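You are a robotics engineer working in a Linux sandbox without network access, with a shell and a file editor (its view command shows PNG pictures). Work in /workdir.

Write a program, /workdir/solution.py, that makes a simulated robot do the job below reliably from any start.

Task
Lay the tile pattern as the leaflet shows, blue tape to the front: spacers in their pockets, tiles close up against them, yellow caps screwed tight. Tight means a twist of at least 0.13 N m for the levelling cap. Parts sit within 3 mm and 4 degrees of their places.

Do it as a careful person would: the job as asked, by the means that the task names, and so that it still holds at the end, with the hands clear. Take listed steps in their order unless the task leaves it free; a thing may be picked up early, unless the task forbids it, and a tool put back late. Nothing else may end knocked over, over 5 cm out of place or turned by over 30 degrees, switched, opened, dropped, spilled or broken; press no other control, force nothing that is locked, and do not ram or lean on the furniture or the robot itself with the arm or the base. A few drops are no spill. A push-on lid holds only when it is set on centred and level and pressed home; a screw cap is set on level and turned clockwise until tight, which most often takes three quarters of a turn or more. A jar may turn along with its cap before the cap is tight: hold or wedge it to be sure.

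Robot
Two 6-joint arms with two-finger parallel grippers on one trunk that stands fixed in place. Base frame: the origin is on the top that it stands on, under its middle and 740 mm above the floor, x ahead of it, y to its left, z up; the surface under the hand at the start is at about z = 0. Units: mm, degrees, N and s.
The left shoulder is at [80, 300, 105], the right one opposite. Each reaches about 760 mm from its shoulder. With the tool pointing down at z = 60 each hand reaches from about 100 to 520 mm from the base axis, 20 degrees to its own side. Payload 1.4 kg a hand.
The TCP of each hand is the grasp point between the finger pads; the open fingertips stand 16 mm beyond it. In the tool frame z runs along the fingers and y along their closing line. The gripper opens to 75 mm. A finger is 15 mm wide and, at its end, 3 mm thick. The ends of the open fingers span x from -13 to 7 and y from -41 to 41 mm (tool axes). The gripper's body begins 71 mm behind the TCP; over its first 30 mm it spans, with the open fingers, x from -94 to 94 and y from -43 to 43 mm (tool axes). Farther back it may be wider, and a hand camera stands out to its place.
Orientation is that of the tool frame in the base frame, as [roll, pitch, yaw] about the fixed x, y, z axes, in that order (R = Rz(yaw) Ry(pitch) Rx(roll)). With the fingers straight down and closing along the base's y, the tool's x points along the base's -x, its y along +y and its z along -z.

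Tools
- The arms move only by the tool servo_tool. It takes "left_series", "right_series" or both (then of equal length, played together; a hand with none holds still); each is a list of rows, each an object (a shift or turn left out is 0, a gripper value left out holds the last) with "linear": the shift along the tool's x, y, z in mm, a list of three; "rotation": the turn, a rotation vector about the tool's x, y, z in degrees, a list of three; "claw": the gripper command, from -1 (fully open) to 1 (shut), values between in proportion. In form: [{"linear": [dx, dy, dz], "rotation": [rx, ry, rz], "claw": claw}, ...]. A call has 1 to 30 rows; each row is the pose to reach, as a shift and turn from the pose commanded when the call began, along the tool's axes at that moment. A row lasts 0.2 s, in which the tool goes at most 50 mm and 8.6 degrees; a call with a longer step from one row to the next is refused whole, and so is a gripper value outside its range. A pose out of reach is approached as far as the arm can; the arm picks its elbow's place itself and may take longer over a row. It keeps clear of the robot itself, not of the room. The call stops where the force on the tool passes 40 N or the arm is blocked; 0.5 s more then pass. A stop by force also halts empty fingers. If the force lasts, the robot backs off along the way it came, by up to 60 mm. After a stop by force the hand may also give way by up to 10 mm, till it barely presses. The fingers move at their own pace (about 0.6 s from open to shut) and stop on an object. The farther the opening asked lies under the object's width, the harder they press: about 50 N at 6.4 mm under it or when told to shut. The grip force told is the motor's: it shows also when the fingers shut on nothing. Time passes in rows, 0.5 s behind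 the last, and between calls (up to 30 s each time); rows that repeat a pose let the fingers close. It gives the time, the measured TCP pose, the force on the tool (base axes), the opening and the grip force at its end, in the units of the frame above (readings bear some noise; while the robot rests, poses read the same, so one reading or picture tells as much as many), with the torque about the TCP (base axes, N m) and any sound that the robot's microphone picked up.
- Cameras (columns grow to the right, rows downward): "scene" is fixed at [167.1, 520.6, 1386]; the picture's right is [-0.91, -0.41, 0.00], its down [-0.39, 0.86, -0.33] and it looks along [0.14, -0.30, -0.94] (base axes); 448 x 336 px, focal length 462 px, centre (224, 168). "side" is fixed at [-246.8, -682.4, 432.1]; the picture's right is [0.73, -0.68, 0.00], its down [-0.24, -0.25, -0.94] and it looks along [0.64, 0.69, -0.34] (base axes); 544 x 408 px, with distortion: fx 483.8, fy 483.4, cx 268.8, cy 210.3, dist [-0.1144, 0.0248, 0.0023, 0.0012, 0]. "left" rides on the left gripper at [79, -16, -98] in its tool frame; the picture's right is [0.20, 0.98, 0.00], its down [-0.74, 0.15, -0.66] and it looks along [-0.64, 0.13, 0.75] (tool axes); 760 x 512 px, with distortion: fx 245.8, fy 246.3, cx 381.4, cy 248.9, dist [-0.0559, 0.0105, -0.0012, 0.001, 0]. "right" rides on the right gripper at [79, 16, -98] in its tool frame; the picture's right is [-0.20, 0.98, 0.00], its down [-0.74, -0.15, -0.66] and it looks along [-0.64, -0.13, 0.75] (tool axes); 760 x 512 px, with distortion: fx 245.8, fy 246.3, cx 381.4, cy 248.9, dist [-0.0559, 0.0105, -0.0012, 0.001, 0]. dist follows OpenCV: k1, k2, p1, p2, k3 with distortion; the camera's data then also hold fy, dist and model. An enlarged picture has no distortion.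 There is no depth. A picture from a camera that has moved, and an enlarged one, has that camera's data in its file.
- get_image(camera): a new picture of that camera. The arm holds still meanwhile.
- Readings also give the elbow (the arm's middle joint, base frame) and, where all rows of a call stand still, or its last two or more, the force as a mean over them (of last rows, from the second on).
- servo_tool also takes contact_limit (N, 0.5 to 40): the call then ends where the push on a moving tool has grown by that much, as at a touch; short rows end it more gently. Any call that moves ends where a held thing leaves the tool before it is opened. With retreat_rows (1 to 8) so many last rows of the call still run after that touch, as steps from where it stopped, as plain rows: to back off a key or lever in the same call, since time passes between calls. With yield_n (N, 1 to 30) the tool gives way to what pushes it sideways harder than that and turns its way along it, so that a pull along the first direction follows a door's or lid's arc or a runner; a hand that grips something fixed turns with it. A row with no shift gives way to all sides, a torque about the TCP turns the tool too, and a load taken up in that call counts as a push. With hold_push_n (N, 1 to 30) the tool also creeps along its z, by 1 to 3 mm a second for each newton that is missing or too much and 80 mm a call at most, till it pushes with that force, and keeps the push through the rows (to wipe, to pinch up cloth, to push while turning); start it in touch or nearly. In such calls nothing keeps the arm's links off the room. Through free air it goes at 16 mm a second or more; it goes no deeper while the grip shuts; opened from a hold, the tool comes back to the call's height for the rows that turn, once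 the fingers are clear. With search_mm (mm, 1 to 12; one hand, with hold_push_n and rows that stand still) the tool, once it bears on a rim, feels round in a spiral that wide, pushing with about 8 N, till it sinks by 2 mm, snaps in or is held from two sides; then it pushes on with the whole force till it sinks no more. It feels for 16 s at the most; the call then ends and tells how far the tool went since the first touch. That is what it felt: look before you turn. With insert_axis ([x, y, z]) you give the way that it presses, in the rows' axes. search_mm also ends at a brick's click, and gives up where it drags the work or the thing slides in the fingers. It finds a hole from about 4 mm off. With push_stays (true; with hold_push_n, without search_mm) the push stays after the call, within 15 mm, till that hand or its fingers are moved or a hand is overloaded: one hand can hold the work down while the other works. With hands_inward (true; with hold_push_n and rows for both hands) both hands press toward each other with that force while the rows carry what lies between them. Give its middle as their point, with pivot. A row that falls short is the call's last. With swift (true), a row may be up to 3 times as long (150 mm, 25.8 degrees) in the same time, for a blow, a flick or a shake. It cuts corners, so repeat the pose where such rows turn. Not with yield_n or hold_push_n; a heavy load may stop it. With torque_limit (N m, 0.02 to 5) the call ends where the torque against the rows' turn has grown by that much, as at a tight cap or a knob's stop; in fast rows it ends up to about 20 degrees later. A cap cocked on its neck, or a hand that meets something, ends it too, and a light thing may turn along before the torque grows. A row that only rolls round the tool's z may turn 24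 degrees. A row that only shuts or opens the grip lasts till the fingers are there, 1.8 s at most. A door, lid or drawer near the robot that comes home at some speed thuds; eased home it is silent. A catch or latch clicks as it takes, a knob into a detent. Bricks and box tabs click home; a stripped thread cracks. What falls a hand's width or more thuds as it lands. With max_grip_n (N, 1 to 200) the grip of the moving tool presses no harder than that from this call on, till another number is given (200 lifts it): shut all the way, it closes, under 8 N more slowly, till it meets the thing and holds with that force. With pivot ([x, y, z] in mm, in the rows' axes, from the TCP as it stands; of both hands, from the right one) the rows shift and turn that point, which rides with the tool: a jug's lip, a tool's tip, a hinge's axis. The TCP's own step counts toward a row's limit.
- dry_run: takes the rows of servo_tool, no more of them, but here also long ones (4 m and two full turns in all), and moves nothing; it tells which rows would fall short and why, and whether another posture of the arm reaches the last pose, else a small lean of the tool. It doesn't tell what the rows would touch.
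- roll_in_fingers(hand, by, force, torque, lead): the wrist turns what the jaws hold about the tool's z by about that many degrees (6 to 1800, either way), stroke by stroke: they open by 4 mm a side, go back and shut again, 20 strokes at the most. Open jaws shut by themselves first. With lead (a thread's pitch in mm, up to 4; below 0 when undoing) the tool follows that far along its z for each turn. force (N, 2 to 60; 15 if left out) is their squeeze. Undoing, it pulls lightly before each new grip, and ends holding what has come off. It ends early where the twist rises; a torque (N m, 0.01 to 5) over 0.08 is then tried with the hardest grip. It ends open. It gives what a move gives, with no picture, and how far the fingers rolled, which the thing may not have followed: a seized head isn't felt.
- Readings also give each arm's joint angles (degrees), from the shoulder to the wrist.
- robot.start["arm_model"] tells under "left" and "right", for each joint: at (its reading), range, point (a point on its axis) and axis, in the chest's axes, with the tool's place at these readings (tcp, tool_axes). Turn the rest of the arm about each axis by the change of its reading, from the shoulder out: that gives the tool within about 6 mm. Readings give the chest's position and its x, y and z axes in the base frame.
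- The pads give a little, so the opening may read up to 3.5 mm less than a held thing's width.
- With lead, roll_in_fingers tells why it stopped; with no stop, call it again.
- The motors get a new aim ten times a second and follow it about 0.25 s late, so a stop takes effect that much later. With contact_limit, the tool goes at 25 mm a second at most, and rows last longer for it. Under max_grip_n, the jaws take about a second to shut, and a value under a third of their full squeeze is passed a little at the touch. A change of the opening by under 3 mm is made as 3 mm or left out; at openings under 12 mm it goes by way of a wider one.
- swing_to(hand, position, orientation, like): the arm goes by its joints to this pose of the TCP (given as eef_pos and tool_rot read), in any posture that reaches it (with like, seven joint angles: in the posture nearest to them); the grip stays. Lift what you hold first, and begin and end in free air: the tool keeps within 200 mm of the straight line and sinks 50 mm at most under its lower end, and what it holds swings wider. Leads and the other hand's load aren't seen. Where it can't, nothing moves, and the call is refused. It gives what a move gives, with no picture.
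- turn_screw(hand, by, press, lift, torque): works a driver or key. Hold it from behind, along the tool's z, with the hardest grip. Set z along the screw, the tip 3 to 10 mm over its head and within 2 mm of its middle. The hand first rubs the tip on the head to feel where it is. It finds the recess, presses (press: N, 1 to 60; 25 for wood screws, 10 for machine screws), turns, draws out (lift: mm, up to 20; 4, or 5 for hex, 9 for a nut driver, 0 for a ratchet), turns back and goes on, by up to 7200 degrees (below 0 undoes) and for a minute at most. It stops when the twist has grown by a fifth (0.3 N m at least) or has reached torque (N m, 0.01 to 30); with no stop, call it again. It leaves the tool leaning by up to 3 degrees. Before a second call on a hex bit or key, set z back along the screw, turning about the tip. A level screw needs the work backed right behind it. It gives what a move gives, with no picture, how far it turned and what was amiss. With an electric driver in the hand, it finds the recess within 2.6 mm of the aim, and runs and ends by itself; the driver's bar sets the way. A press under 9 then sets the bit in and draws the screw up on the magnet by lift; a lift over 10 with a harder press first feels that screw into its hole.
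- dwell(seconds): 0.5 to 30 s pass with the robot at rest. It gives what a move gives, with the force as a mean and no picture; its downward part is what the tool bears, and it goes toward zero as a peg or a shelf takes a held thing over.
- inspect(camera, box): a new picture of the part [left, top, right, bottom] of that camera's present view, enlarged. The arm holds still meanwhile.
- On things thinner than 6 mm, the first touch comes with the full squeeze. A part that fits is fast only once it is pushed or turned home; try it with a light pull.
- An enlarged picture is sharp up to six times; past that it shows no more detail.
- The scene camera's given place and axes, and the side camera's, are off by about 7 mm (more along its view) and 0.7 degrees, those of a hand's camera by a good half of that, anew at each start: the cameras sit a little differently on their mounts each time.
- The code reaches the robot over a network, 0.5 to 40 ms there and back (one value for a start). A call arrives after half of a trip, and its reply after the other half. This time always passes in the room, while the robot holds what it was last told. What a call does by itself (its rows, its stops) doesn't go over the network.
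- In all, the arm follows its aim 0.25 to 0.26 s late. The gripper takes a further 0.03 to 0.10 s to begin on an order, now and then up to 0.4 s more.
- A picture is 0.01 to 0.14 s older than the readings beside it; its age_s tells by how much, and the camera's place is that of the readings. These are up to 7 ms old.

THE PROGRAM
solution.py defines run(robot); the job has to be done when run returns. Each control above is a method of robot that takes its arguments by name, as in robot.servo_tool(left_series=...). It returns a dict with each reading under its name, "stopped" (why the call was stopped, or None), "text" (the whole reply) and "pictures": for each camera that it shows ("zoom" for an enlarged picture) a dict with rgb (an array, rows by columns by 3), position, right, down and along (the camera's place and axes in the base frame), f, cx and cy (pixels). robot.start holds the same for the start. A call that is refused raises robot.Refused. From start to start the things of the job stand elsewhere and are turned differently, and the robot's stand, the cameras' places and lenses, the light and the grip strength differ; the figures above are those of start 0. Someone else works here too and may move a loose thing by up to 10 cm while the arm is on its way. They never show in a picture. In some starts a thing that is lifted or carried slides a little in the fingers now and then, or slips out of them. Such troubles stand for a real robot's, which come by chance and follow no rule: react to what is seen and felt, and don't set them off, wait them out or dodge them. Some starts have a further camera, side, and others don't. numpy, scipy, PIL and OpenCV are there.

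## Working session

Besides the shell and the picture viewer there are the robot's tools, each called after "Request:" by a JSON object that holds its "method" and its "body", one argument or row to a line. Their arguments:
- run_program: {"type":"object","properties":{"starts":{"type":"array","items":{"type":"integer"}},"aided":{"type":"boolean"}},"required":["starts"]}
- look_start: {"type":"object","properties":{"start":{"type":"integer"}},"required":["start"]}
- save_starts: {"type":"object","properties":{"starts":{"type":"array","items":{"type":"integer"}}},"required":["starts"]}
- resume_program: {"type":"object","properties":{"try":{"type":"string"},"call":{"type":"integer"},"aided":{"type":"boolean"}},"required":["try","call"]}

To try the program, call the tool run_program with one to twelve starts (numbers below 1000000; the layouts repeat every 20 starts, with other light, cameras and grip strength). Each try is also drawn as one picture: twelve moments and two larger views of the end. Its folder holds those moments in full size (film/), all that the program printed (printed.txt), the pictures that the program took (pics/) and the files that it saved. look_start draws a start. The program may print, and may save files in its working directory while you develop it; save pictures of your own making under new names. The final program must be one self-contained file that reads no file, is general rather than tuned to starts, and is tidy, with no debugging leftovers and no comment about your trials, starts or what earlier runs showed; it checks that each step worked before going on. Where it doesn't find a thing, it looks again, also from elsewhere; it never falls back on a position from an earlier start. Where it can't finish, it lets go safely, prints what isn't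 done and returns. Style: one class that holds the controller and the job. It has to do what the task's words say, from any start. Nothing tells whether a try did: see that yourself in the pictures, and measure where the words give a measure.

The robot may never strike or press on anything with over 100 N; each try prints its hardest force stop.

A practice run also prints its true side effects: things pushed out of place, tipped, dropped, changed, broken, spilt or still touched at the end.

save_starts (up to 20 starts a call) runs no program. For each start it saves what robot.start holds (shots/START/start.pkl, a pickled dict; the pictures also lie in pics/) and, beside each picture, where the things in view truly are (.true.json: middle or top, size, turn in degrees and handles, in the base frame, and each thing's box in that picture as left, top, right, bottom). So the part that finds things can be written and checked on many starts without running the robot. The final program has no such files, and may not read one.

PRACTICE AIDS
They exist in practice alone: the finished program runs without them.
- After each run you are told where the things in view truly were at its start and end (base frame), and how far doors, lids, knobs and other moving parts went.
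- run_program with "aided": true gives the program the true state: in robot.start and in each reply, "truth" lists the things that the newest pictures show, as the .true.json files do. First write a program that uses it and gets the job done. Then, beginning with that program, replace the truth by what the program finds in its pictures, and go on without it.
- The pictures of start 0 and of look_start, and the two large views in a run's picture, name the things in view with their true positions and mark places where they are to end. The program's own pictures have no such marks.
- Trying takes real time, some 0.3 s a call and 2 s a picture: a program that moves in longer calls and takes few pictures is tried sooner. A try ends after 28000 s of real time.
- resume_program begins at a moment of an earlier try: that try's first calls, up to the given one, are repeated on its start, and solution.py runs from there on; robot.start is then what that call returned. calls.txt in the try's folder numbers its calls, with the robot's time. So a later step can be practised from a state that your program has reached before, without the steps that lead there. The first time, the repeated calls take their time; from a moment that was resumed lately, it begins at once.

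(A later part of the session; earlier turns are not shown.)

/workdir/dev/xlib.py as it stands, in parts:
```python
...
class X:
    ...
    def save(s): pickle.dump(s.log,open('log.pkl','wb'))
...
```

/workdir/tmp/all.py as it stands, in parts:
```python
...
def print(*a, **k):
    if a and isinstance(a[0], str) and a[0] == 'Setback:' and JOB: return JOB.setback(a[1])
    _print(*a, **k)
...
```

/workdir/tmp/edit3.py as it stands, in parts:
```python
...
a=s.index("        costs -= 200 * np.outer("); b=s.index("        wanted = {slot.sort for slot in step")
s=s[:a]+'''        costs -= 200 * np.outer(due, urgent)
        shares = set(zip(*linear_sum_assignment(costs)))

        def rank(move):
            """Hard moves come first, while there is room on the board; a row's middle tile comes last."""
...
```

```bash
cd /workdir && export OMP_NUM_THREADS=1 OPENBLAS_NUM_THREADS=1 && cat dev/ends.py dev/offs.py dev/seq.py; python3 dev/ends.py 045 822:370,40,-90 842:370,40,-90 836:340,33,96 839:320,40,-90 829:320,-60,-90 818:370,40,-90 810:370,-10,-90 811:296,46,-6 812:298,108,-3 813:289,-45,10 814:370,40,-90 815:370,90,-90; ls runs/045_start815 runs/045_start815/film; ls runs/045_start815/pics | wc -l
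```

```text
import sys, json, glob, numpy as np, cv2
from PIL import Image, ImageDraw
# python3 dev/ends.py RUN start:x,y,yaw ...   -> last film frame, rectified to the board (tape at the bottom)
run=sys.argv[1]; tiles=[]
for a in sys.argv[2:]:
    s,p=a.split(':'); x,y,yaw=map(float,p.split(','))
    d=f'runs/{run}_start{s}'; cam=json.load(open(d+'/pics/000_scene.json'))
    im=np.array(Image.open(sorted(glob.glob(d+'/film/11_*.png'))[0]).convert('RGB'))
    k=400/336; u,v=np.meshgrid(np.linspace(-200,200,400),np.linspace(150,-150,300)); c,sn=np.cos(np.radians(yaw)),np.sin(np.radians(yaw))
    P=np.dstack([x+c*u-sn*v,y+sn*u+c*v,33+0*u])-cam['position']
    z=P@cam['along']; px=(P@cam['right']/z*cam['f'])*k+320; py=(P@cam['down']/z*cam['f'])*k+200
    o=Image.fromarray(cv2.remap(im,px.astype('f'),py.astype('f'),cv2.INTER_CUBIC)); ImageDraw.Draw(o).text((4,4),s,fill=(0,0,255)); tiles.append(np.array(o))
while len(tiles)%4: tiles.append(0*tiles[0])
Image.fromarray(np.vstack([np.hstack(tiles[i:i+4]) for i in range(0,len(tiles),4)])).save('tmp/a.png')
import sys, numpy as np
# stdin lines: start | board x y yaw | tiles x y yaw; ... | spacers x y yaw; ...
for line in sys.stdin:
    s,b,t,p=line.split('|'); x,y,yaw=map(float,b.split()); c,n=np.cos(np.radians(yaw)),np.sin(np.radians(yaw)); out=[]
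    for txt,homes,per in ((t,[(u,v) for u in(-104,0,104) for v in(-54,0,54)],180),(p,[(u,v) for u in(-52,52) for v in(-27,27)],90)):
        a=np.array([list(map(float,q.split())) for q in txt.split(';')]); l=(a[:,:2]-[x,y])@np.array([[c,-n],[n,c]])
        d=np.linalg.norm(l[:,None]-np.array(homes),axis=2); assert len(set(d.argmin(1)))==len(homes)
        out+=['%.1f mm %.0f deg'%(d.min(1).max(),np.abs((a[:,2]-yaw+per/2)%per-per/2).max())]
    print(s,'tiles',out[0],' spacers',out[1])
import sys, json, glob, os, numpy as np
# python3 dev/seq.py RUN [from to] : pictures in order with the point of the z=24 plane that their middle shows
d='runs/'+sys.argv[1]; a,b=(int(sys.argv[2]),int(sys.argv[3])) if len(sys.argv)>2 else (0,9999)
rows=[l.split() for l in open(d+'/calls.txt')]; calls=[r for r in rows if r[3]!='servo_tool']
files=[f for f in sorted(glob.glob(d+'/pics/*.png'),key=lambda f:int(os.path.basename(f).split('_')[0])) if not os.path.basename(f).startswith('000')]
out=[]; last=0
for f,r in zip(files,calls):
    n=int(r[0]); gap=n-last-1; last=n
    if not a<=n<=b: continue
    c=json.load(open(f[:-3]+'json')); name=os.path.basename(f)[:-4]
    if 'zoom' in name:
        from PIL import Image; w,h=Image.open(f).size
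        ray=np.array(c['along'])+np.array(c['right'])*(w/2-c['cx'])/c['f']+np.array(c['down'])*(h/2-c['cy'])/c['f']; p=np.array(c['position']); q=p+ray*(24-p[2])/ray[2]
        out.append('%s%s(%d,%d)'%('.'*gap,name.replace('_zoom','z'),q[0],q[1]))
    else: out.append('%s%s'%('.'*gap,name.replace('_left','L').replace('_right','R')))
print(len(files),len(calls)); print(' '.join(out))
runs/045_start815:
calls.txt
film
film.png
pics
printed.txt
solution.py

runs/045_start815/film:
00_0s.png
01_58s.png
02_104s.png
03_187s.png
04_262s.png
05_405s.png
06_563s.png
07_816s.png
08_961s.png
09_1186s.png
10_1388s.png
11_1650s.png
644
```

View /workdir/tmp/a.png

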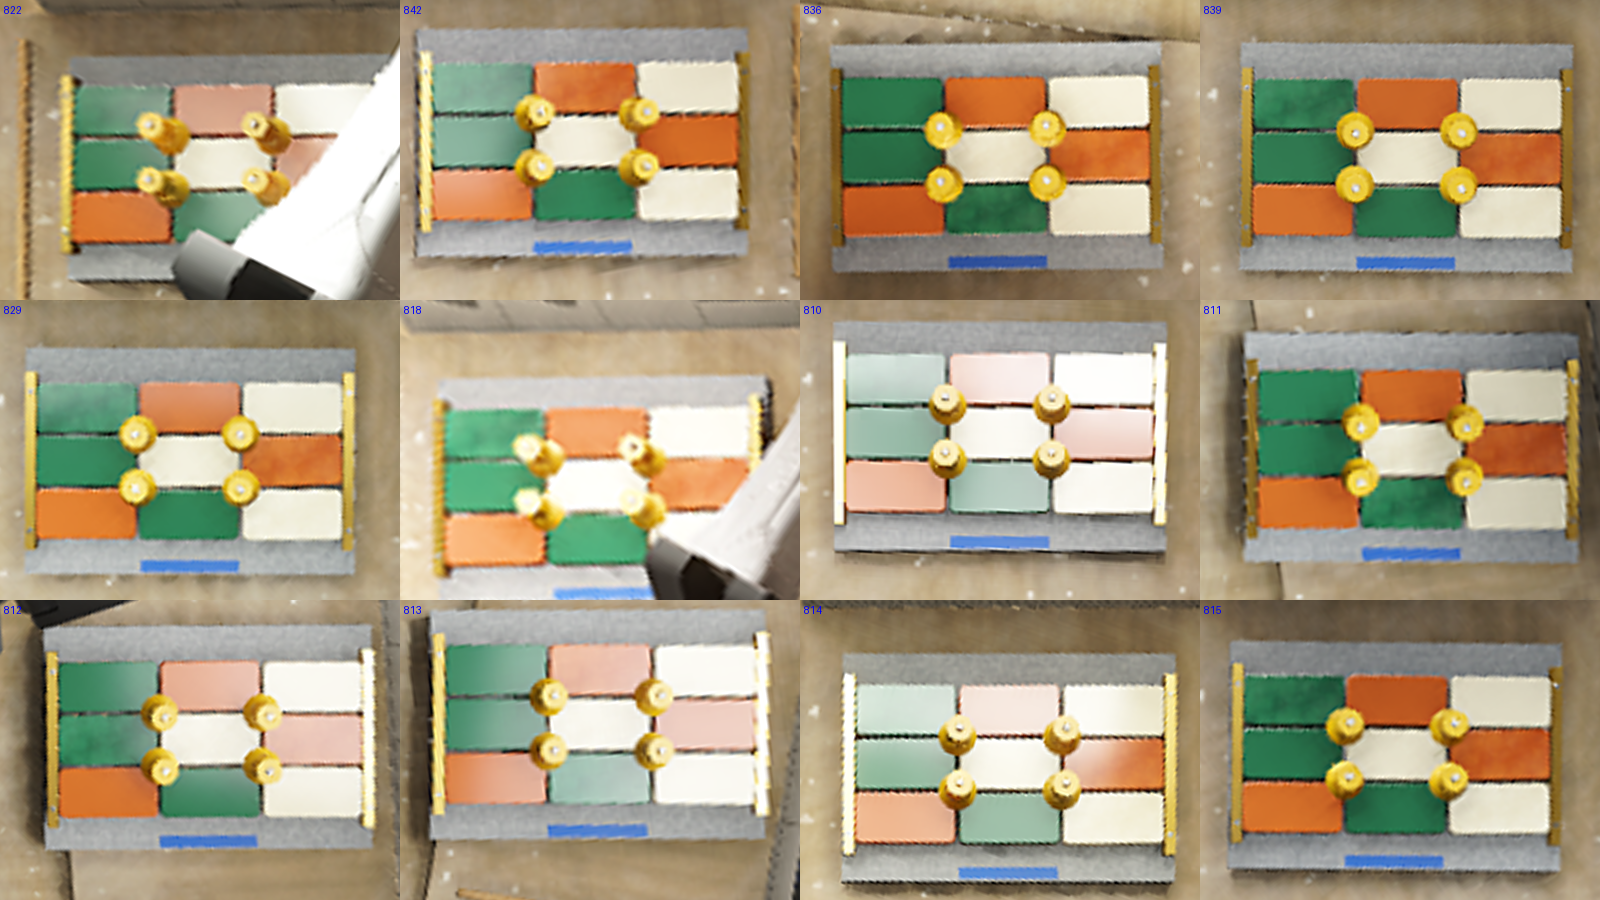

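```bash
cd /workdir && export OMP_NUM_THREADS=1 OPENBLAS_NUM_THREADS=1 && python3 dev/offs.py <<'E'
822|370 40 -90|370 -64 91;425 144 90;316 -64 91;370 144 91;424 -65 90;316 144 90;316 40 90;425 40 90;370 40 90|343 -12 179;397 -12 178;397 92 179;343 92 -2
842|370 40 -90|425 40 90;425 144 90;316 -64 90;370 144 91;424 -65 90;316 144 90;316 40 91;370 -64 91;370 39 91|343 -12 178;397 -12 88;397 92 179;343 92 -91
836|340 33 96|329 137 -84;394 38 -83;340 33 -83;297 -77 -85;275 131 -83;405 -65 97;351 -71 -84;286 27 -84;383 142 -84|308 82 5;319 -22 5;373 -16 5;361 88 -176
839|320 40 -90|320 -64 90;375 143 90;266 -64 90;320 144 90;375 -65 90;375 39 90;266 40 90;267 144 90;320 40 91|348 -12 180;293 -12 178;293 92 178;347 92 -92
829|320 -60 -90|321 -164 92;374 44 -89;266 -164 90;321 44 90;374 -165 90;267 44 90;266 -60 90;375 -60 -90;320 -60 91|293 -112 178;347 -112 178;293 -8 179;347 -8 178
818|370 40 -90|370 -64 91;425 144 90;315 -64 90;371 144 90;423 -64 89;316 144 -90;315 40 90;425 40 90;370 39 90|397 -12 0;343 -12 179;343 92 -2;397 92 178
810|370 -10 -90|425 -10 91;424 94 91;315 -114 91;370 94 90;424 -115 90;317 94 90;316 -10 90;370 -114 90;370 -10 90|397 -62 -1;343 -62 179;343 42 179;397 42 -92
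811|296 46 -6|400 35 175;290 -8 174;296 46 175;198 111 175;394 -19 175;187 2 175;192 56 174;301 100 175;405 89 175|351 68 83;345 14 -8;241 24 173;247 78 -97
812|298 108 -3|402 101 176;194 114 177;298 108 177;197 168 177;399 47 -4;302 162 177;295 53 177;191 59 177;405 155 176|348 78 -94;352 132 -95;245 84 -5;248 138 -96
813|289 -45 10|280 9 -170;298 -99 -170;289 -46 -171;177 -9 -170;401 -82 -171;195 -116 -170;186 -63 -170;392 -28 -170;383 25 -171|336 -10 -81;345 -63 -80;242 -81 -81;233 -27 8
814|370 40 -90|370 -64 91;425 144 90;316 -64 91;371 144 90;424 -65 90;424 40 91;316 40 90;316 144 90;370 39 90|343 -12 179;397 -12 179;343 92 178;397 92 -91
815|370 90 -90|370 -14 91;424 194 90;316 -14 91;370 194 90;424 -15 -90;425 90 89;316 90 -90;316 194 90;370 90 90|343 38 -180;397 38 -2;343 142 179;397 142 179
E
python3 dev/seq.py 045_start815 330 936 | fold -w 220
```

```text
822 tiles 1.0 mm 1 deg  spacers 0.0 mm 2 deg
842 tiles 1.0 mm 1 deg  spacers 0.0 mm 2 deg
836 tiles 0.9 mm 1 deg  spacers 0.7 mm 2 deg
839 tiles 1.4 mm 1 deg  spacers 1.0 mm 2 deg
829 tiles 1.0 mm 2 deg  spacers 0.0 mm 2 deg
818 tiles 1.0 mm 1 deg  spacers 0.0 mm 2 deg
810 tiles 1.0 mm 1 deg  spacers 0.0 mm 2 deg
811 tiles 1.2 mm 1 deg  spacers 0.7 mm 2 deg
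812 tiles 1.6 mm 1 deg  spacers 0.7 mm 3 deg
813 tiles 1.9 mm 1 deg  spacers 0.8 mm 2 deg
814 tiles 1.0 mm 1 deg  spacers 0.0 mm 2 deg
815 tiles 1.0 mm 1 deg  spacers 0.0 mm 2 deg
318 318
....374L 375z(320,189) .377L 378z(319,200) ....383L 384z(316,205) ....389L 390z(320,204) ....395L 396z(320,204) ..400z(356,-143) .....406R 407z(329,-24) .409R 410z(323,-33) .....416R 417z(320,-37) ......425R 426z(327,-40
) ....431R 432z(326,-39) ....437R 438z(327,-39) .440z(272,-206) ...445R 446z(327,78) .448R 449z(327,69) .....455R 456z(323,62) .....462R 463z(330,61) ....468R 469z(340,62) ..473L 474z(368,207) .476L 477z(430,207) .479L 4
80z(318,202) .482L 483z(374,100) .485L 486z(428,102) ....491L 492z(420,69) .494L 495z(318,99) .498L 499z(373,-2) .501L 502z(432,0) .504L 505z(318,-5) .507L 508z(373,206) .510L 511z(430,205) .513L 514z(319,204) .516L 517z
(374,100) .519L 520z(428,101) .522L 523z(319,100) .525L 526z(374,-3) .529L 530z(431,0) .532L 533z(319,-5) ..536z(481,-317) ...540R 541z(299,-10) .....547R 548z(306,-18) ..552z(405,-309) ...556R 557z(366,-41) ....562R 563
z(369,-34) ..566z(316,-32) ......573L 574z(369,117) .....581L 582z(355,125) .584L 585z(342,157) .....591z(345,161) ....596z(346,159) ....602z(346,158) ....607z(344,157) ....612z(345,157) ....617z(344,156) ..620L 621z(345
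,151) ..624L 625z(373,203) .627L 628z(319,205) .631L 632z(374,100) .634L 635z(319,99) ....640L 641z(320,93) .643L 644z(374,207) .646L 647z(319,204) .649L 650z(374,99) .652L 653z(319,99) ..656L 657z(343,152) .....664z(344
,154) ....669z(344,155) ............682L 683z(347,152) .685z(374,-9) ....690L 691z(424,122) .....697L 698z(411,131) .700L 701z(399,155) .....708z(402,158) ....713z(401,157) ....718z(400,156) ....723z(401,156) ....728z(40
0,155) ....734z(400,154) ..737L 738z(400,151) ..741L 742z(428,202) ......749L 750z(421,206) ....755L 756z(420,205) .758L 759z(427,100) .761L 762z(428,207) .764L 765z(429,98) ..768L 769z(399,151) .....776z(400,153) ....78
1z(400,154) ..................800L 801z(400,149) ..804z(325,-302) ....809R 810z(316,41) ......818R 819z(330,32) ...823L 824z(350,44) ......831z(354,49) ....836z(354,48) .....842z(354,47) ....847z(353,47) ....853z(352,46)
 ..856L 857z(350,43) .859L 860z(373,-3) .862L 863z(319,-4) .865L 866z(350,43) .....872z(352,46) ....877z(352,45) ....882z(351,44) ............896L 897z(348,39) ..900z(246,-306) ...904R 905z(447,28) ......912R 913z(425,26
) ..916L 917z(409,45) .....923z(413,53) ....928z(413,50) ....934z(412,49) ....939z(411,48) .......947z(411,49) .....953z(410,47) ..956L 957z(407,44) ..960L 961z(429,-2) ..964L 965z(406,45) .....971z(410,46) ....977z(411,
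45) ..............992L 993z(405,39)
```

```bash
cd /workdir && export OMP_NUM_THREADS=1 OPENBLAS_NUM_THREADS=1 && python3 - <<'P'
from PIL import Image
d='runs/045_start815/pics/'
ims=[Image.open(d+n+'.png').convert('RGB') for n in ('859_left','860_zoom','525_left','526_zoom')]
print([i.size for i in ims])
W=Image.new('RGB',(1520,1024))
for k,i in enumerate(ims): W.paste(i.resize((760,512)),((k%2)*760,(k//2)*512))
W.save('tmp/a.png')
P
cat dev/lib.py | head -60; sed -n 1,366p src/c_vision.py | sed -n 1,200p
```

```text
[(760, 512), (760, 511), (760, 512), (760, 511)]
import sys,time,os,pickle,json,glob; sys.path.insert(0,'/workdir/dev')
exec(''.join(open(f'/workdir/src/{n}.py').read() for n in('a_head','b_shapes','c_vision','d_kin')))
from vlib import loadpic,mont
np.set_printoptions(precision=2,suppress=True,linewidth=200)
def overlay(view,items,s=1,crop=None):
    im=cv2.resize(np.clip(view.image[:,:,::-1],0,255).astype(np.uint8),None,fx=s,fy=s,interpolation=cv2.INTER_CUBIC)
    for (pieces,pose,*bl),col in zip(items,itertools.cycle([(255,0,255),(255,128,0),(0,0,255)])):
        m=outline(view,pieces,pose,4/s,bl[0] if bl else ())
        for u in project(view,apply(inv(view.pose)@pose,m.points))*s: im[int(u[1]),int(u[0])]=col
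    return im
def shape_opt(groups,make,g0,gs,spread,reaches,verbose=True):
    """groups: list of Record(views=[(view,arg)], pose, blockers). make(g,arg)->shape"""
    g=np.array(g0,float); gs=np.array(gs,float); free=np.nonzero(gs>0)[0]
    for G in groups: G.off=np.zeros(6)
    for reach in reaches:
        obs=[]
        for gi,G in enumerate(groups):
            pose=G.pose@twist(G.off)
            for v,arg in G.views:
                S=make(g,arg); m=outline(v,[(S,np.eye(4))],pose,4,getattr(G,'blockers',()))
                if len(m.points)<6: continue
                tc=inv(v.pose); eye=inv(tc@pose)[:3,3]
                def E(S): return np.r_[S.edges,flank_edges(S,eye)]
                e=E(S)[m.index]; t=norm(m.points-e[:,:3],axis=1)/norm(e[:,3:6]-e[:,:3],axis=1)
                loc=apply(tc@pose,m.points); px=project(v,loc); w=project(v,apply(tc@pose,m.points+.1*m.ways))-px; w/=norm(w,axis=1)[:,None]+1e-12; n=np.c_[w[:,1],-w[:,0]]
                win=np.maximum(reach*v.focal[0]/loc[:,2],2.); pl,stg=crossings(v,px,w,win,m.signs)
                vo=stg*np.exp(-.5*(pl/(win[:,None]*.6))**2); b=vo.argmax(1); r=np.arange(len(b)); d=pl[r,b]; wt=vo[r,b]
                Jp=np.stack([((project(v,apply(tc@G.pose@twist(G.off+.01*k),m.points))-px)*n).sum(1)/.01 for k in np.eye(6)],1)
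                Jg=[]
                for k in free:
                    g2=g.copy(); g2[k]+=.01; e2=E(make(g2,arg))[m.index]; P=e2[:,:3]+t[:,None]*(e2[:,3:6]-e2[:,:3]); Jg.append(((project(v,apply(tc@pose,P))-px)*n).sum(1)/.01)
                obs.append((gi,np.array(Jg).T,Jp,d,wt,m.index,d*loc[:,2]/v.focal[0]))
        N=len(free)+6*len(groups); H=np.zeros((N,N)); bb=np.zeros(N)
        for gi,Jg,Jp,d,wt,_,_ in obs:
            idx=np.r_[np.arange(len(free)),len(free)+6*gi+np.arange(6)]; J=np.c_[Jg,Jp]; H[np.ix_(idx,idx)]+=J.T@(J*wt[:,None]); bb[idx]+=J.T@(wt*d)
        pr=1/np.r_[gs[free],np.tile(spread,len(groups))]**2; x0=np.r_[(g-g0)[free],np.concatenate([G.off for G in groups])]
        dx=np.linalg.solve(H+np.diag(pr),bb-pr*x0); g[free]+=dx[:len(free)]
        for gi,G in enumerate(groups): G.off+=dx[len(free)+6*gi:][:6]
    if verbose: print('g',g,'q %.2f'%np.mean(np.concatenate([o[4] for o in obs])),'rms px %.2f'%np.sqrt(np.average(np.concatenate([o[3] for o in obs])**2,weights=np.concatenate([o[4] for o in obs]))),'\n sd',np.sqrt(np.diag(inv(H+np.diag(pr))))[:len(free)])
    return g,obs
class Run:
    def __init__(s,d):
        s.d=d if os.path.isdir(d) else glob.glob(f'/workdir/runs/{d}')[0]; s.D=pickle.load(open(s.d+'/log.pkl','rb')); s.log=s.D['log']
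        s.views={e['tag']:e for e in s.log if e['kind']=='view'}; s.fits=[e for e in s.log if e['kind']=='fit']
        fs=sorted(glob.glob(s.d+'/pics/*.png'),key=lambda f:int(os.path.basename(f).split('_')[0])); tags=s.D.get('pics') or list(s.views); s.files=dict(zip(tags[::-1],fs[::-1]))
    def file(s,tag): return s.files[tag]
    def view(s,tag):
        if isinstance(tag,int): tag=[t for t in s.views if t[0]==tag][0]
        e=s.views[tag]; v=make_view(loadpic(s.file(tag)),e['pose'],posed(gripper_solids(e['opening']),inv(e['arm']['camera']))); v.e=e; return v
    def arm(s,h): return Record(**s.D['arms'][h])
    def draw(s,e,i=0,sc=1):
        v=s.view(e['tags'][i]); P=[(SHAPES[n] if n!='other' else finger_shape(v.e['opening']),T) for n,T in e['pieces']]
        if e['pieces'][0][0]=='other': v.solids=[]
        im=overlay(v,[(P,e['fit']['pose'] if e['fit'] else e['guess'],e['blockers'])],sc)
        cv2.putText(im,'%d %s q%.2f'%(e['tags'][i][0],e['by'],e['fit']['quality'] if e['fit'] else -1),(5,20),0,.6,(255,0,0),2); return im
    def fitline(s,e):
        f=e['fit']; return '%s %s %s '%([t[0] for t in e['tags']],e['by'],e['pieces'][0][0])+('q%.2f n%d off %s cpu %.1f'%(f['quality'],f['seen'],f['offset'],e['cpu']) if f else 'None')
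# Fitting shapes to pictures

def camera_pose(picture):
    pose = np.eye(4)
    pose[:3, :3] = Rotation.from_matrix(np.c_[picture["right"], picture["down"], picture["along"]]).as_matrix()
    pose[:3, 3] = picture["position"]
    return pose


def make_view(picture, pose, solids=()):
    """A picture with the pose of its camera and the solids (in the camera's frame) that block part of it."""
    image = cv2.GaussianBlur(np.asarray(picture["rgb"], np.float32), (0, 0), 0.6)
    return Record(image=image, pose=pose, solids=list(solids), maps={}, size=np.array(image.shape[1::-1]),
                  focal=np.array([picture["f"], picture.get("fy", picture["f"])], float),
                  centre=np.array([picture["cx"], picture["cy"]], float), dist=picture.get("dist"))


def project(view, points):
    """Pixels of points that are given in the camera's frame."""
    depth = np.maximum(points[..., 2], 1e-3)
    x, y = points[..., 0] / depth, points[..., 1] / depth
    if view.dist is not None:
        k1, k2, p1, p2 = (float(k) for k in view.dist[:4])
        r2 = np.minimum(x * x + y * y, 6)
        gain = 1 + k1 * r2 + k2 * r2 * r2
        x, y = x * gain + 2 * p1 * x * y + p2 * (r2 + 2 * x * x), y * gain + p1 * (r2 + 2 * y * y) + 2 * p2 * x * y
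    return np.stack([x, y], -1) * view.focal.astype(points.dtype) + view.centre.astype(points.dtype)


def in_sight(view, points, blockers=()):
    """Which of these points the picture shows."""
    local = apply(inv(view.pose), points)
    pixels = project(view, local)
    seen = (local[:, 2] > 20) & (norm(local[:, :2], axis=1) < 2.3 * local[:, 2])
    seen &= (pixels > 3).all(1) & (pixels < view.size - 3).all(1)
    seen[seen] = ~hidden(np.zeros(3), local[seen], view.solids) & ~hidden(view.pose[:3, 3], points[seen], blockers)
    return seen


def outline(view, pieces, pose, spacing=4, blockers=()):
    """Visible points on the edges of a body made of (shape, pose in the body) pieces."""
    to_camera = inv(view.pose) @ pose
    eye = inv(to_camera)[:3, 3]
    edges, solids = [], []
    for body, place in pieces:
        own = np.r_[body.edges, flank_edges(body, apply(inv(place), eye))]
        edges.append(np.c_[apply(place, own[:, :3]), apply(place, own[:, 3:6]), own[:, 6:]])
        solids += posed(body.solids, place)
    edges = np.concatenate(edges)
    starts, steps = edges[:, :3], edges[:, 3:6] - edges[:, :3]
    lengths = norm(project(view, apply(to_camera, starts + steps)) - project(view, apply(to_camera, starts)), axis=1)
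    counts = np.clip(np.round(lengths / spacing), 1, 60).astype(int)
    index = np.repeat(np.arange(len(edges)), counts)
    along = (np.arange(len(index)) - np.repeat(np.cumsum(counts) - counts, counts) + 0.5) / counts[index]
    points = starts[index] + along[:, None] * steps[index]
    seen = in_sight(view, apply(pose, points), blockers)
    seen[seen] = ~hidden(eye, points[seen], solids)
    index = index[seen]
    weights = edges[index, 6] * np.minimum(lengths[index] / spacing, 1)
    return Record(points=points[seen], ways=steps[index] / norm(steps[index], axis=1)[:, None], weights=weights,
                  signs=edges[index, 7], index=index)


def edge_map(view, blur):
    """Strength and direction of the picture's edges, as vectors of twice their angle."""
    if not view.maps:
        smooth = cv2.GaussianBlur(view.image, (0, 0), 0.7)
        gx, gy = cv2.Sobel(smooth, -1, 1, 0) / 8, cv2.Sobel(smooth, -1, 0, 1) / 8
        xx, yy, xy = (gx * gx).sum(2), (gy * gy).sum(2), (gx * gy).sum(2)
        view.maps[0] = np.dstack([xx - yy, 2 * xy]) / (xx + yy + 40)[..., None]
    if blur not in view.maps:
        view.maps[blur] = cv2.GaussianBlur(view.maps[0], (0, 0), blur)
    return view.maps[blur]


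def agreement(view, marks, poses, blur):
    """How well an outline lies along the picture's edges at each of these poses."""
    field = edge_map(view, round(max(blur, 0.5), 1))
    points, ahead = marks.points.astype(np.float32), (marks.points + 0.5 * marks.ways).astype(np.float32)
    scores = []
    for first in range(0, len(poses), 2000):
        local = (inv(view.pose) @ poses[first:first + 2000]).astype(np.float32)
        turn, shift = local[:, :3, :3].transpose(0, 2, 1), local[:, None, :3, 3]
        pixels = project(view, points @ turn + shift)
        way = project(view, ahead @ turn + shift) - pixels
        dx, dy = way[..., 0], way[..., 1]
        found = cv2.remap(field, pixels - 0.5, None, cv2.INTER_LINEAR)
        match = ((dy * dy - dx * dx) * found[..., 0] - 2 * dx * dy * found[..., 1]) / (dx * dx + dy * dy + 1e-9)
        scores.append(match @ marks.weights / marks.weights.sum())
    return np.concatenate(scores)


def crossings(view, pixels, ways, reach, signs):
    """Offsets and strengths of the picture's edges on short lines across the outline."""
    across = np.c_[ways[:, 1], -ways[:, 0]]
    step, ticks = np.maximum(reach / 16, 0.4), np.arange(-20, 21)
    spots = pixels[:, None, None] + (step[:, None] * ticks)[:, :, None, None] * across[:, None, None]
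    spots = (spots + np.array([-1.3, 0, 1.3])[:, None] * ways[:, None, None] - 0.5).astype(np.float32)
    colours = cv2.remap(view.image, spots.reshape(len(pixels), -1, 2), None, cv2.INTER_LINEAR, borderMode=cv2.BORDER_REPLICATE)
    colours = colours.reshape(len(pixels), len(ticks), 3, 3).mean(2)
    slope = gaussian_filter1d(colours, 1.2, axis=1, order=1, mode="nearest") / np.minimum(step, 1)[:, None, None]
    steep = norm(slope, axis=2) * (signs[:, None] * slope.sum(2) >= 0)
    before, here, after = steep[:, :-2], steep[:, 1:-1], steep[:, 2:]
    peak = (here > before) & (here >= after)
    fraction = np.where(peak, 0.5 * (before - after) / np.minimum(before - 2 * here + after, -1e-6), 0)
    return (ticks[1:-1] + fraction) * step[:, None], np.where(peak, here * here / (here * here + 36), 0)


def refine(views, pieces, guess, spread, reaches, offset=np.zeros(6), blockers=(), spacing=4):
    """Moves a body from guess (known within spread) onto the edges that lie within each reach in turn."""
    prior = np.diag(1 / np.square(np.array(spread, float)))
    for reach in reaches:
        pose, nudged = guess @ twist(offset), guess @ twist(offset + 0.01 * np.eye(6))
        columns = []
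        for view in views:
            marks, to_camera = outline(view, pieces, pose, spacing, blockers), inv(view.pose)
            if len(marks.points) < 6:
                continue
            local = apply(to_camera @ pose, marks.points)
            pixels = project(view, local)
            ways = project(view, apply(to_camera @ pose, marks.points + 0.1 * marks.ways)) - pixels
            ways /= norm(ways, axis=1)[:, None] + 1e-12
            moves = np.stack([project(view, apply(to_camera @ other, marks.points)) - pixels for other in nudged], -1)
            slopes = (moves[:, 0] * ways[:, 1:] - moves[:, 1] * ways[:, :1]) / 0.01
            window = np.maximum(reach * view.focal[0] / local[:, 2], 2.0)
            columns.append((slopes, ways, window, marks.weights, *crossings(view, pixels, ways, window, marks.signs)))
        if not columns:
            return None
        slopes, ways, window, weights, places, strengths = (np.concatenate(column) for column in zip(*columns))
        change, rows = np.zeros(6), np.arange(len(slopes))
        for shrink in (0.6, 0.45, 0.33, 0.25):
            width = np.maximum(window * shrink, 0.6)
            votes = strengths * np.exp(-0.5 * ((places - (slopes @ change)[:, None]) / width[:, None]) ** 2)
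            best = votes.argmax(1)
            support = votes[rows, best] * weights
            trust = support / (2 * width) ** 2
            information = slopes.T @ (slopes * trust[:, None]) + prior
            change = np.linalg.solve(information, slopes.T @ (trust * places[rows, best]) - prior @ offset)
        offset = offset + change
    quality, seen = support.sum() / weights.sum(), weights.sum()
    weakest = eigh(ways.T * support @ ways, ways.T * weights @ ways + np.eye(2), eigvals_only=True)[0]
    return Record(pose=guess @ twist(offset), offset=offset, doubt=np.sqrt(np.diag(inv(information))), seen=seen, quality=quality,
                  weakest=weakest, merit=quality * seen ** 0.3 * np.exp(-0.02 * np.square(offset / spread).sum()))


def locate(views, pieces, guess, offsets, grain, spread, blockers=(), tries=4, finest=0.5):
    """The best fit that begins at one of these offsets from guess, which lie about grain apart."""
    view = views[0]
    scale = view.focal[0] / norm(guess[:3, 3] - view.pose[:3, 3])
    marks = outline(view, pieces, guess, max(6, 2 * scale), blockers)
    if len(marks.points) < 10:
        return None
    poses = guess @ twist(offsets)
    reaches = np.geomspace(max(1.5 * grain, finest), finest, 4)
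    starts, tried = [np.zeros(6)], []
    for i in np.argsort(-agreement(view, marks, poses, 0.5 * grain * scale))[:400]:
        points = apply(poses[i], marks.points)
        if len(tried) < tries and all(norm(points - other, axis=1).max() > 2.5 * grain for other in tried):
            tried.append(points)
            starts.append(offsets[i])
    return best_of(refine(views, pieces, guess, spread, reaches, start, blockers) for start in starts)


def best_of(fits):
    return max(filter(None, fits), key=lambda fit: fit.merit, default=None)


def alone(kind):
    return [(SHAPES[kind], np.eye(4))]


def attitudes(kind):
    """Turns that cover the ways in which a dropped part may lie."""
    step, most, rolls = {"spacer": (20, 120, span(34, 22.5) + 11), "cap": (18, 110, [0]), "tile": (12, 48, span(12, 6))}[kind]
    turns = []
    for tilt in np.arange(0, most + 1, step):
        ways = np.linspace(0, 2 * np.pi, int(360 * np.sin(np.radians(tilt)) / step) + 1, endpoint=False)
        turns += [twist([0, 0, 0, tilt * np.cos(way), tilt * np.sin(way), 0]) @ frame(yaw=roll) for way in ways for roll in rolls]
    return turns


def locate_fallen(view, kind, guess):
    """The pose of a part in any attitude whose middle is near the line of sight through that of the guess, or None."""
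    middle = frame(z=0.4 * HEIGHT[kind])
    pieces, centre = [(SHAPES[kind], inv(middle))], guess @ middle
    ray = centre[:3, 3] - view.pose[:3, 3]
    scale, across = view.focal[0] / norm(ray), np.linalg.svd(ray[None])[2][1:]
    steps = grid(span(18, 2), span(18, 2), [0, 14])
    shifts = twist(np.c_[steps[:, :2] @ across + steps[:, 2:] * ray / ray[2], 0 * steps])
    starts = []
    for turn in attitudes(kind):
        marks = outline(view, pieces, centre @ turn, 3 * scale)
        if len(marks.points) > 10 and (kind == "cap" or (centre @ turn)[:3, 2] @ ray < 0.5 * norm(ray)):
            scores = agreement(view, marks, shifts @ centre @ turn, scale) * marks.weights.sum() ** 0.3
            starts.append((scores.max(), shifts[scores.argmax()] @ centre @ turn))
    spread = [10, 10, 10, 15, 15, 0.01 if kind == "cap" else 15]
    starts = [start for _, start in sorted(starts, key=lambda start: -start[0])[:24]]
    fits = [refine([view], pieces, start, spread, (3.5, 2.5, 1.7, 1.1, 0.7), spacing=8) for start in starts]
    fit = max((fit for fit in fits if fit and tilt_of(fit.pose) < 120), key=lambda fit: fit.merit * fit.weakest, default=None)
    fit = fit and refine([view], pieces, fit.pose, spread, (1.5, 1, 0.7, 0.5))
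```

View /workdir/tmp/a.png

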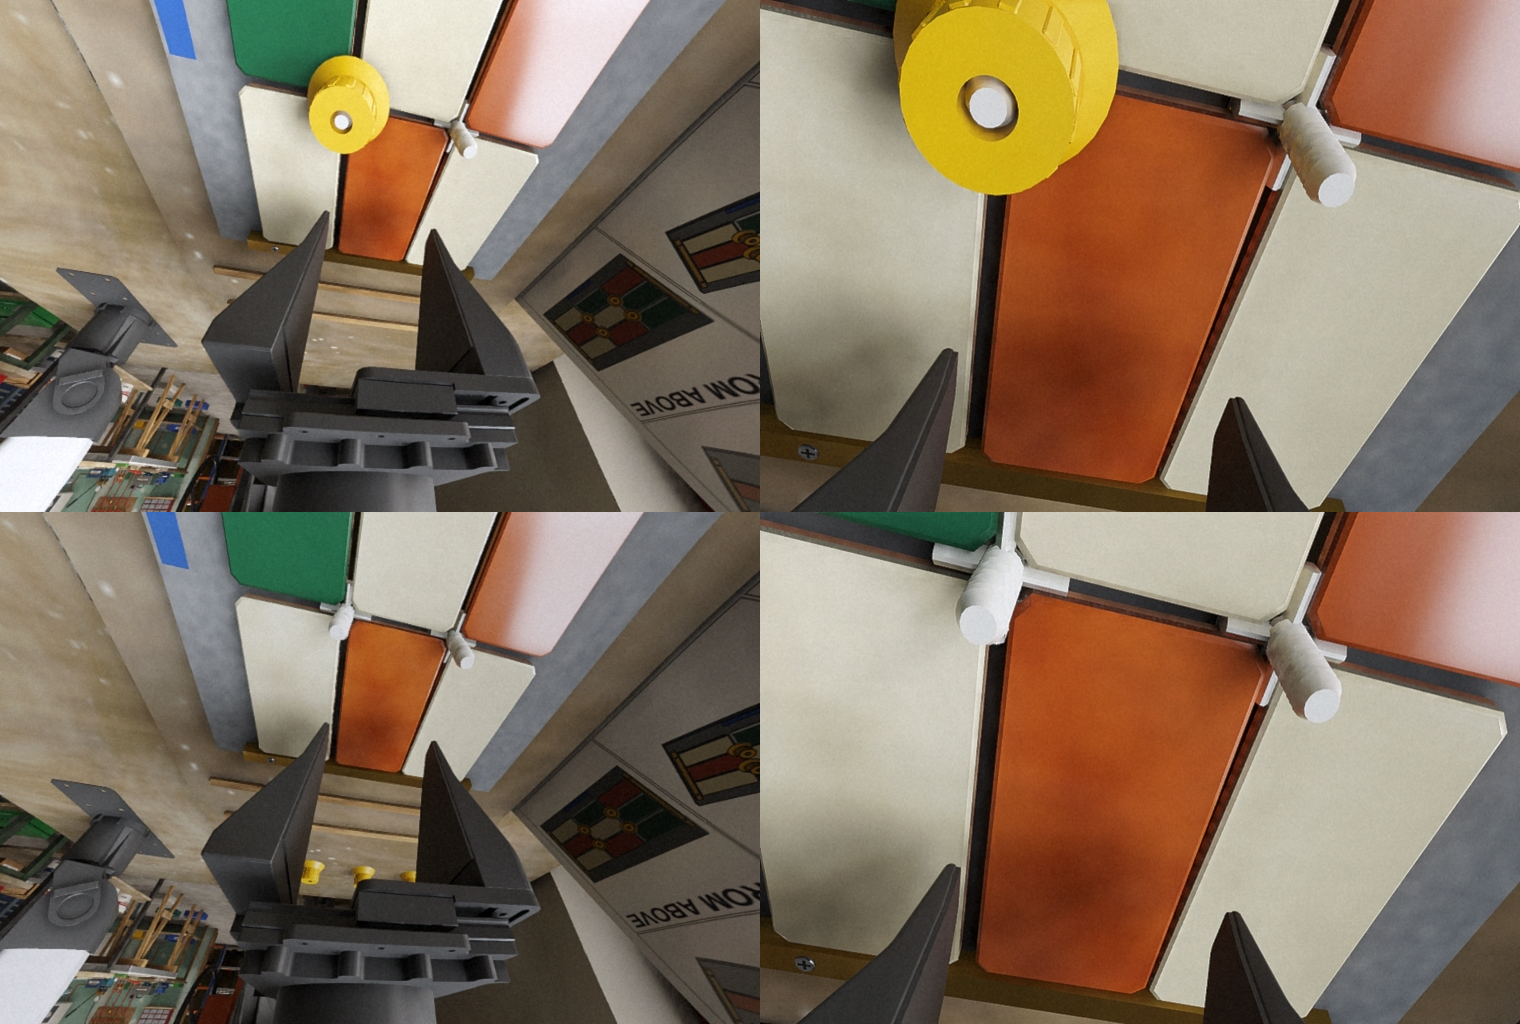

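```bash
cd /workdir && export OMP_NUM_THREADS=1 OPENBLAS_NUM_THREADS=1 && sed -n 200,235p src/c_vision.py; cat src/b_shapes.py | sed -n 60,151p; cat runs/045_start815/pics/860_zoom.json; sed -n 1,30p dev/vlib.py
```

```text
    fit = fit and refine([view], pieces, fit.pose, spread, (1.5, 1, 0.7, 0.5))
    if not fit:
        return None
    pose = fit.pose @ inv(middle)
    whole = in_sight(view, apply(pose, SHAPES[kind].cloud)).mean() > 0.9
    likely = kind != "tile" or tile_likeness(view, pose) > -0.08 and tilt_of(pose) < 50
    if whole and likely and fit.weakest > 0.4 and fit.seen > 150:
        return pose if tilt_of(pose) > 5 else levelled(pose)
    return None


def colours_at(view, points, layers=None):
    """The picture's colours at these points, or the values of three other layers of its size."""
    pixels = project(view, apply(inv(view.pose), points)).astype(np.float32).reshape(-1, points.shape[-2], 2) - 0.5
    return cv2.remap(view.image if layers is None else layers, pixels, None, cv2.INTER_LINEAR).reshape(points.shape)


def board_by_its_tape(view, level):
    """Fits the board to each blue strip that lies at about this height."""
    xs, ys = np.arange(50, 750, 2.0), np.arange(-500, 500, 2.0)
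    plan = colours_at(view, grid(xs, ys, [level]).reshape(len(xs), len(ys), 3))
    blueness = (plan[..., 2] - plan[..., 0]) / (plan.sum(2) + 60)
    count, labels, stats, _ = cv2.connectedComponentsWithStats((blueness > 0.12).astype(np.uint8))
    strips = sorted(range(1, count), key=lambda i: abs(np.log(4 * stats[i, cv2.CC_STAT_AREA] / 1200)))
    fits = []
    for strip in strips[:4]:
        rows, columns = np.nonzero(labels == strip)
        points = np.c_[xs[rows], ys[columns]]
        middle = points.mean(0)
        along = bearing(np.linalg.svd(points - middle, full_matrices=False)[2][0])
        for yaw in (along, along + 180):
            guess = frame(*middle, level, yaw) @ frame(y=107)
            offsets = grid(span(30, 5), span(15, 5), [0], [0], [0], span(9, 1.5))
            fits.append(locate([view], alone("board"), guess, offsets, 5, [30, 30, 5, 0.5, 0.5, 10], tries=2, finest=3))
    return best_of(fits)

        root, shoulder, crest = (apply(frame(yaw=yaw), rectangle(12, w, z)) for w, z in ((1.6, 3.9), (1.6, 10.7), (0.45, 12.45)))
        edges += loop(root, 0.6) + loop(shoulder, 0.6) + loop(crest, 0.6) + lines(root, shoulder)
        solids.append(solid(root, shoulder, crest))
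    return shape(edges, solids, [(3.95, 12.5, 3.95, 36.1), (3.95, 36.1, 2.75, 40)])


def cap_shape():
    flange, waist, top = circle(19, 0), circle(12.55, 8), circle(12.55, 24)
    edges = loop(flange) + loop(waist, 0.5) + loop(top) + loop(circle(4.45, 24, 16))
    return shape(edges, [solid(flange, circle(19, 1), waist), solid(waist, top)], [(19, 1, 12.55, 8), (12.8, 8, 12.8, 23)])


def tile_shape():
    foot, glaze, brow = (octagon(50, 25, 3.5, z) for z in (1.2, 4.8, 7.7))
    top = octagon(49.05, 24.05, 3.5, 9)
    return shape(loop(foot) + loop(glaze, 0.7) + loop(brow, 0.7) + loop(top, 0.7), [solid(foot, brow, top)])


def finger_shape(opening):
    """The dark outline of the two fingertips, in the tool's frame."""
    edges = []
    for side in (-1, 1):
        rim = np.array([[7, 7, -9.6], [6.6, 3.6, 11], [6.5, 2.65, 15.7], [5.5, 0.35, 16], [-4.8, 0.35, 16],
                        [-7.8, 0.35, 13], [-12.6, 0.3, 7.4], [-17.5, 0.3, 1.7]])
        rim[:, 1] = side * (rim[:, 1] + opening / 2)
        edges += lines(rim[:-1], rim[1:], sign=-side)
    return shape(edges, [])


def gripper_solids(opening):
    solids = [solid(rectangle(45, 70, -55, -37), rectangle(45, 70, -200, -37), grow=1)]
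    for side in (-1, 1):
        rings = [rectangle((7 - far) / 2, thick / 2, z, (7 + far) / 2, side * (opening + thick) / 2) for z, far, thick in FINGER]
        solids += [solid(a, b, grow=1) for a, b in zip(rings, rings[1:])]
    return solids


def in_the_way(hands, opening, points, margin):
    """For each pose of the hand, whether one of the points is this near to the gripper or between its fingers."""
    x, y, z = ((points - hands[:, None, :3, 3]) @ hands[:, :3, :3]).transpose(2, 0, 1)
    far, thick = (np.interp(z, FINGER[:, 0], column) for column in FINGER.T[1:])
    fingers = (z < FINGERTIP + margin) & (far - margin < x) & (x < 7 + margin) & (np.abs(y) < opening / 2 + thick + margin)
    return (fingers | (z < margin - 71) & (np.abs(x) < 100) & (np.abs(y) < 75)).any(1)


def grips_on(kind, shifts=(0,)):
    """The hand's poses in a part's frame, by heading and lean; the leans repeat for each shift from the middle."""
    grip = GRIP[kind]
    leaning = np.concatenate([frame(x=shift - 6, z=grip.tips) @ pitched(-LEANS) for shift in shifts])
    return yawed(grip.headings)[:, None] @ leaning @ DOWN @ frame(x=-7, z=-FINGERTIP)


def grips_across(kind, leans):
    """The hand's poses about the waist of a part that has fallen toward x, by heading and lean toward x."""
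    return pitched(leans) @ yawed([[0], [180]]) @ DOWN @ frame(z=WAIST[kind].depth - FINGERTIP)


SHAPES = {"board": board_shape(), "spacer": spacer_shape(0.4), "cap": cap_shape(), "tile": tile_shape()}
# From close by, the lower edge of a spacer's plate shows better than the upper one, which bright light washes out.
CLOSE_UP = {**SHAPES, "spacer": spacer_shape(1.3)}


def posed(solids, pose):
    back = inv(pose)
    return [planes @ back for planes in solids]


def flank_edges(body, eye):
    """The lines along which the eye sees the round parts of a body end."""
    edges = []
    for r0, z0, r1, z1 in body.flanks:
        cosine = (r0 + (r1 - r0) * (eye[2] - z0) / (z1 - z0)) / max(norm(eye[:2]), 1e-6)
        if abs(cosine) < 1:
            angles = np.arctan2(eye[1], eye[0]) + np.array([-1, 1]) * np.arccos(cosine)
            rays = np.c_[np.cos(angles), np.sin(angles), [0, 0]]
            edges += lines(r0 * rays + [0, 0, z0], r1 * rays + [0, 0, z1])
    return np.array(edges).reshape(-1, 8)


def hidden(eye, points, solids):
    result = np.zeros(len(points), bool)
    for planes in solids:
        start = planes[:, :3] @ eye + planes[:, 3]
        end = points @ planes[:, :3].T + planes[:, 3]
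        with np.errstate(divide="ignore", invalid="ignore"):
            crossing = start / (start - end)
        enters = np.where((start > 0) & (end <= 0), crossing, 0).max(1)
        leaves = np.where((start <= 0) & (end > 0), crossing, 1).min(1)
        result |= (enters < leaves) & ~((start > 0) & (end > 0)).any(1)
    return result


{"position": [352.7, 73.7, 162.9], "right": [0.9736, 0.2223, -0.0507], "down": [0.1887, -0.6608, 0.7264], "along": [0.128, -0.7169, -0.6854], "f": 656.3, "cx": 336.5, "cy": 450.5, "age_s": 0.093}import sys; sys.path.insert(0,'/workdir/dev')
from xlib import *
from mont import mont
import json,glob,os
np.set_printoptions(precision=2,suppress=True,linewidth=200)
def loadpic(f):
    p=json.load(open(f[:-4]+'.json')); p={k:(np.array(v) if isinstance(v,list) else v) for k,v in p.items()}
    p['rgb']=cv2.imread(f)[:,:,::-1].copy(); p['file']=f; return p
def camT(p):
    T=np.eye(4); T[:3,:3]=Rot.from_matrix(np.c_[p['right'],p['down'],p['along']]).as_matrix(); T[:3,3]=p['position']; return T
def pj(p,Xc):
    z=np.maximum(Xc[...,2],1e-3); x=Xc[...,0]/z; y=Xc[...,1]/z
    if 'dist' in p:
        k1,k2,p1,p2,k3=p['dist']; r2=np.minimum(x*x+y*y,6); g=1+k1*r2+k2*r2*r2
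        x,y=x*g+2*p1*x*y+p2*(r2+2*x*x),y*g+p1*(r2+2*y*y)+2*p2*x*y
    return np.stack([p['cx']+p['f']*x,p['cy']+p.get('fy',p['f'])*y],-1)
def ap(T,X): return np.asarray(X,float)@T[:3,:3].T+T[:3,3]
inv=np.linalg.inv
def frame(x=0,y=0,z=0,yaw=0):
    T=np.eye(4); T[:3,:3]=Rot.from_euler('z',yaw,degrees=True).as_matrix(); T[:3,3]=x,y,z; return T
def twist(v):
    T=np.eye(4); T[:3,:3]=Rot.from_rotvec(v[3:],degrees=True).as_matrix(); T[:3,3]=v[:3]; return T
def untwist(T): return np.r_[T[:3,3],Rot.from_matrix(T[:3,:3]).as_rotvec(degrees=True)]
def ortho(p,CO,ur,vr,res=1,z=0):
    U,V=np.meshgrid(np.arange(ur[0],ur[1],res),np.arange(vr[1],vr[0],-res))
    uv=pj(p,ap(CO,np.stack([U,V,U*0+z],-1))).astype(np.float32)-.5
    return cv2.remap(p['rgb'],uv[...,0],uv[...,1],cv2.INTER_LINEAR)
```

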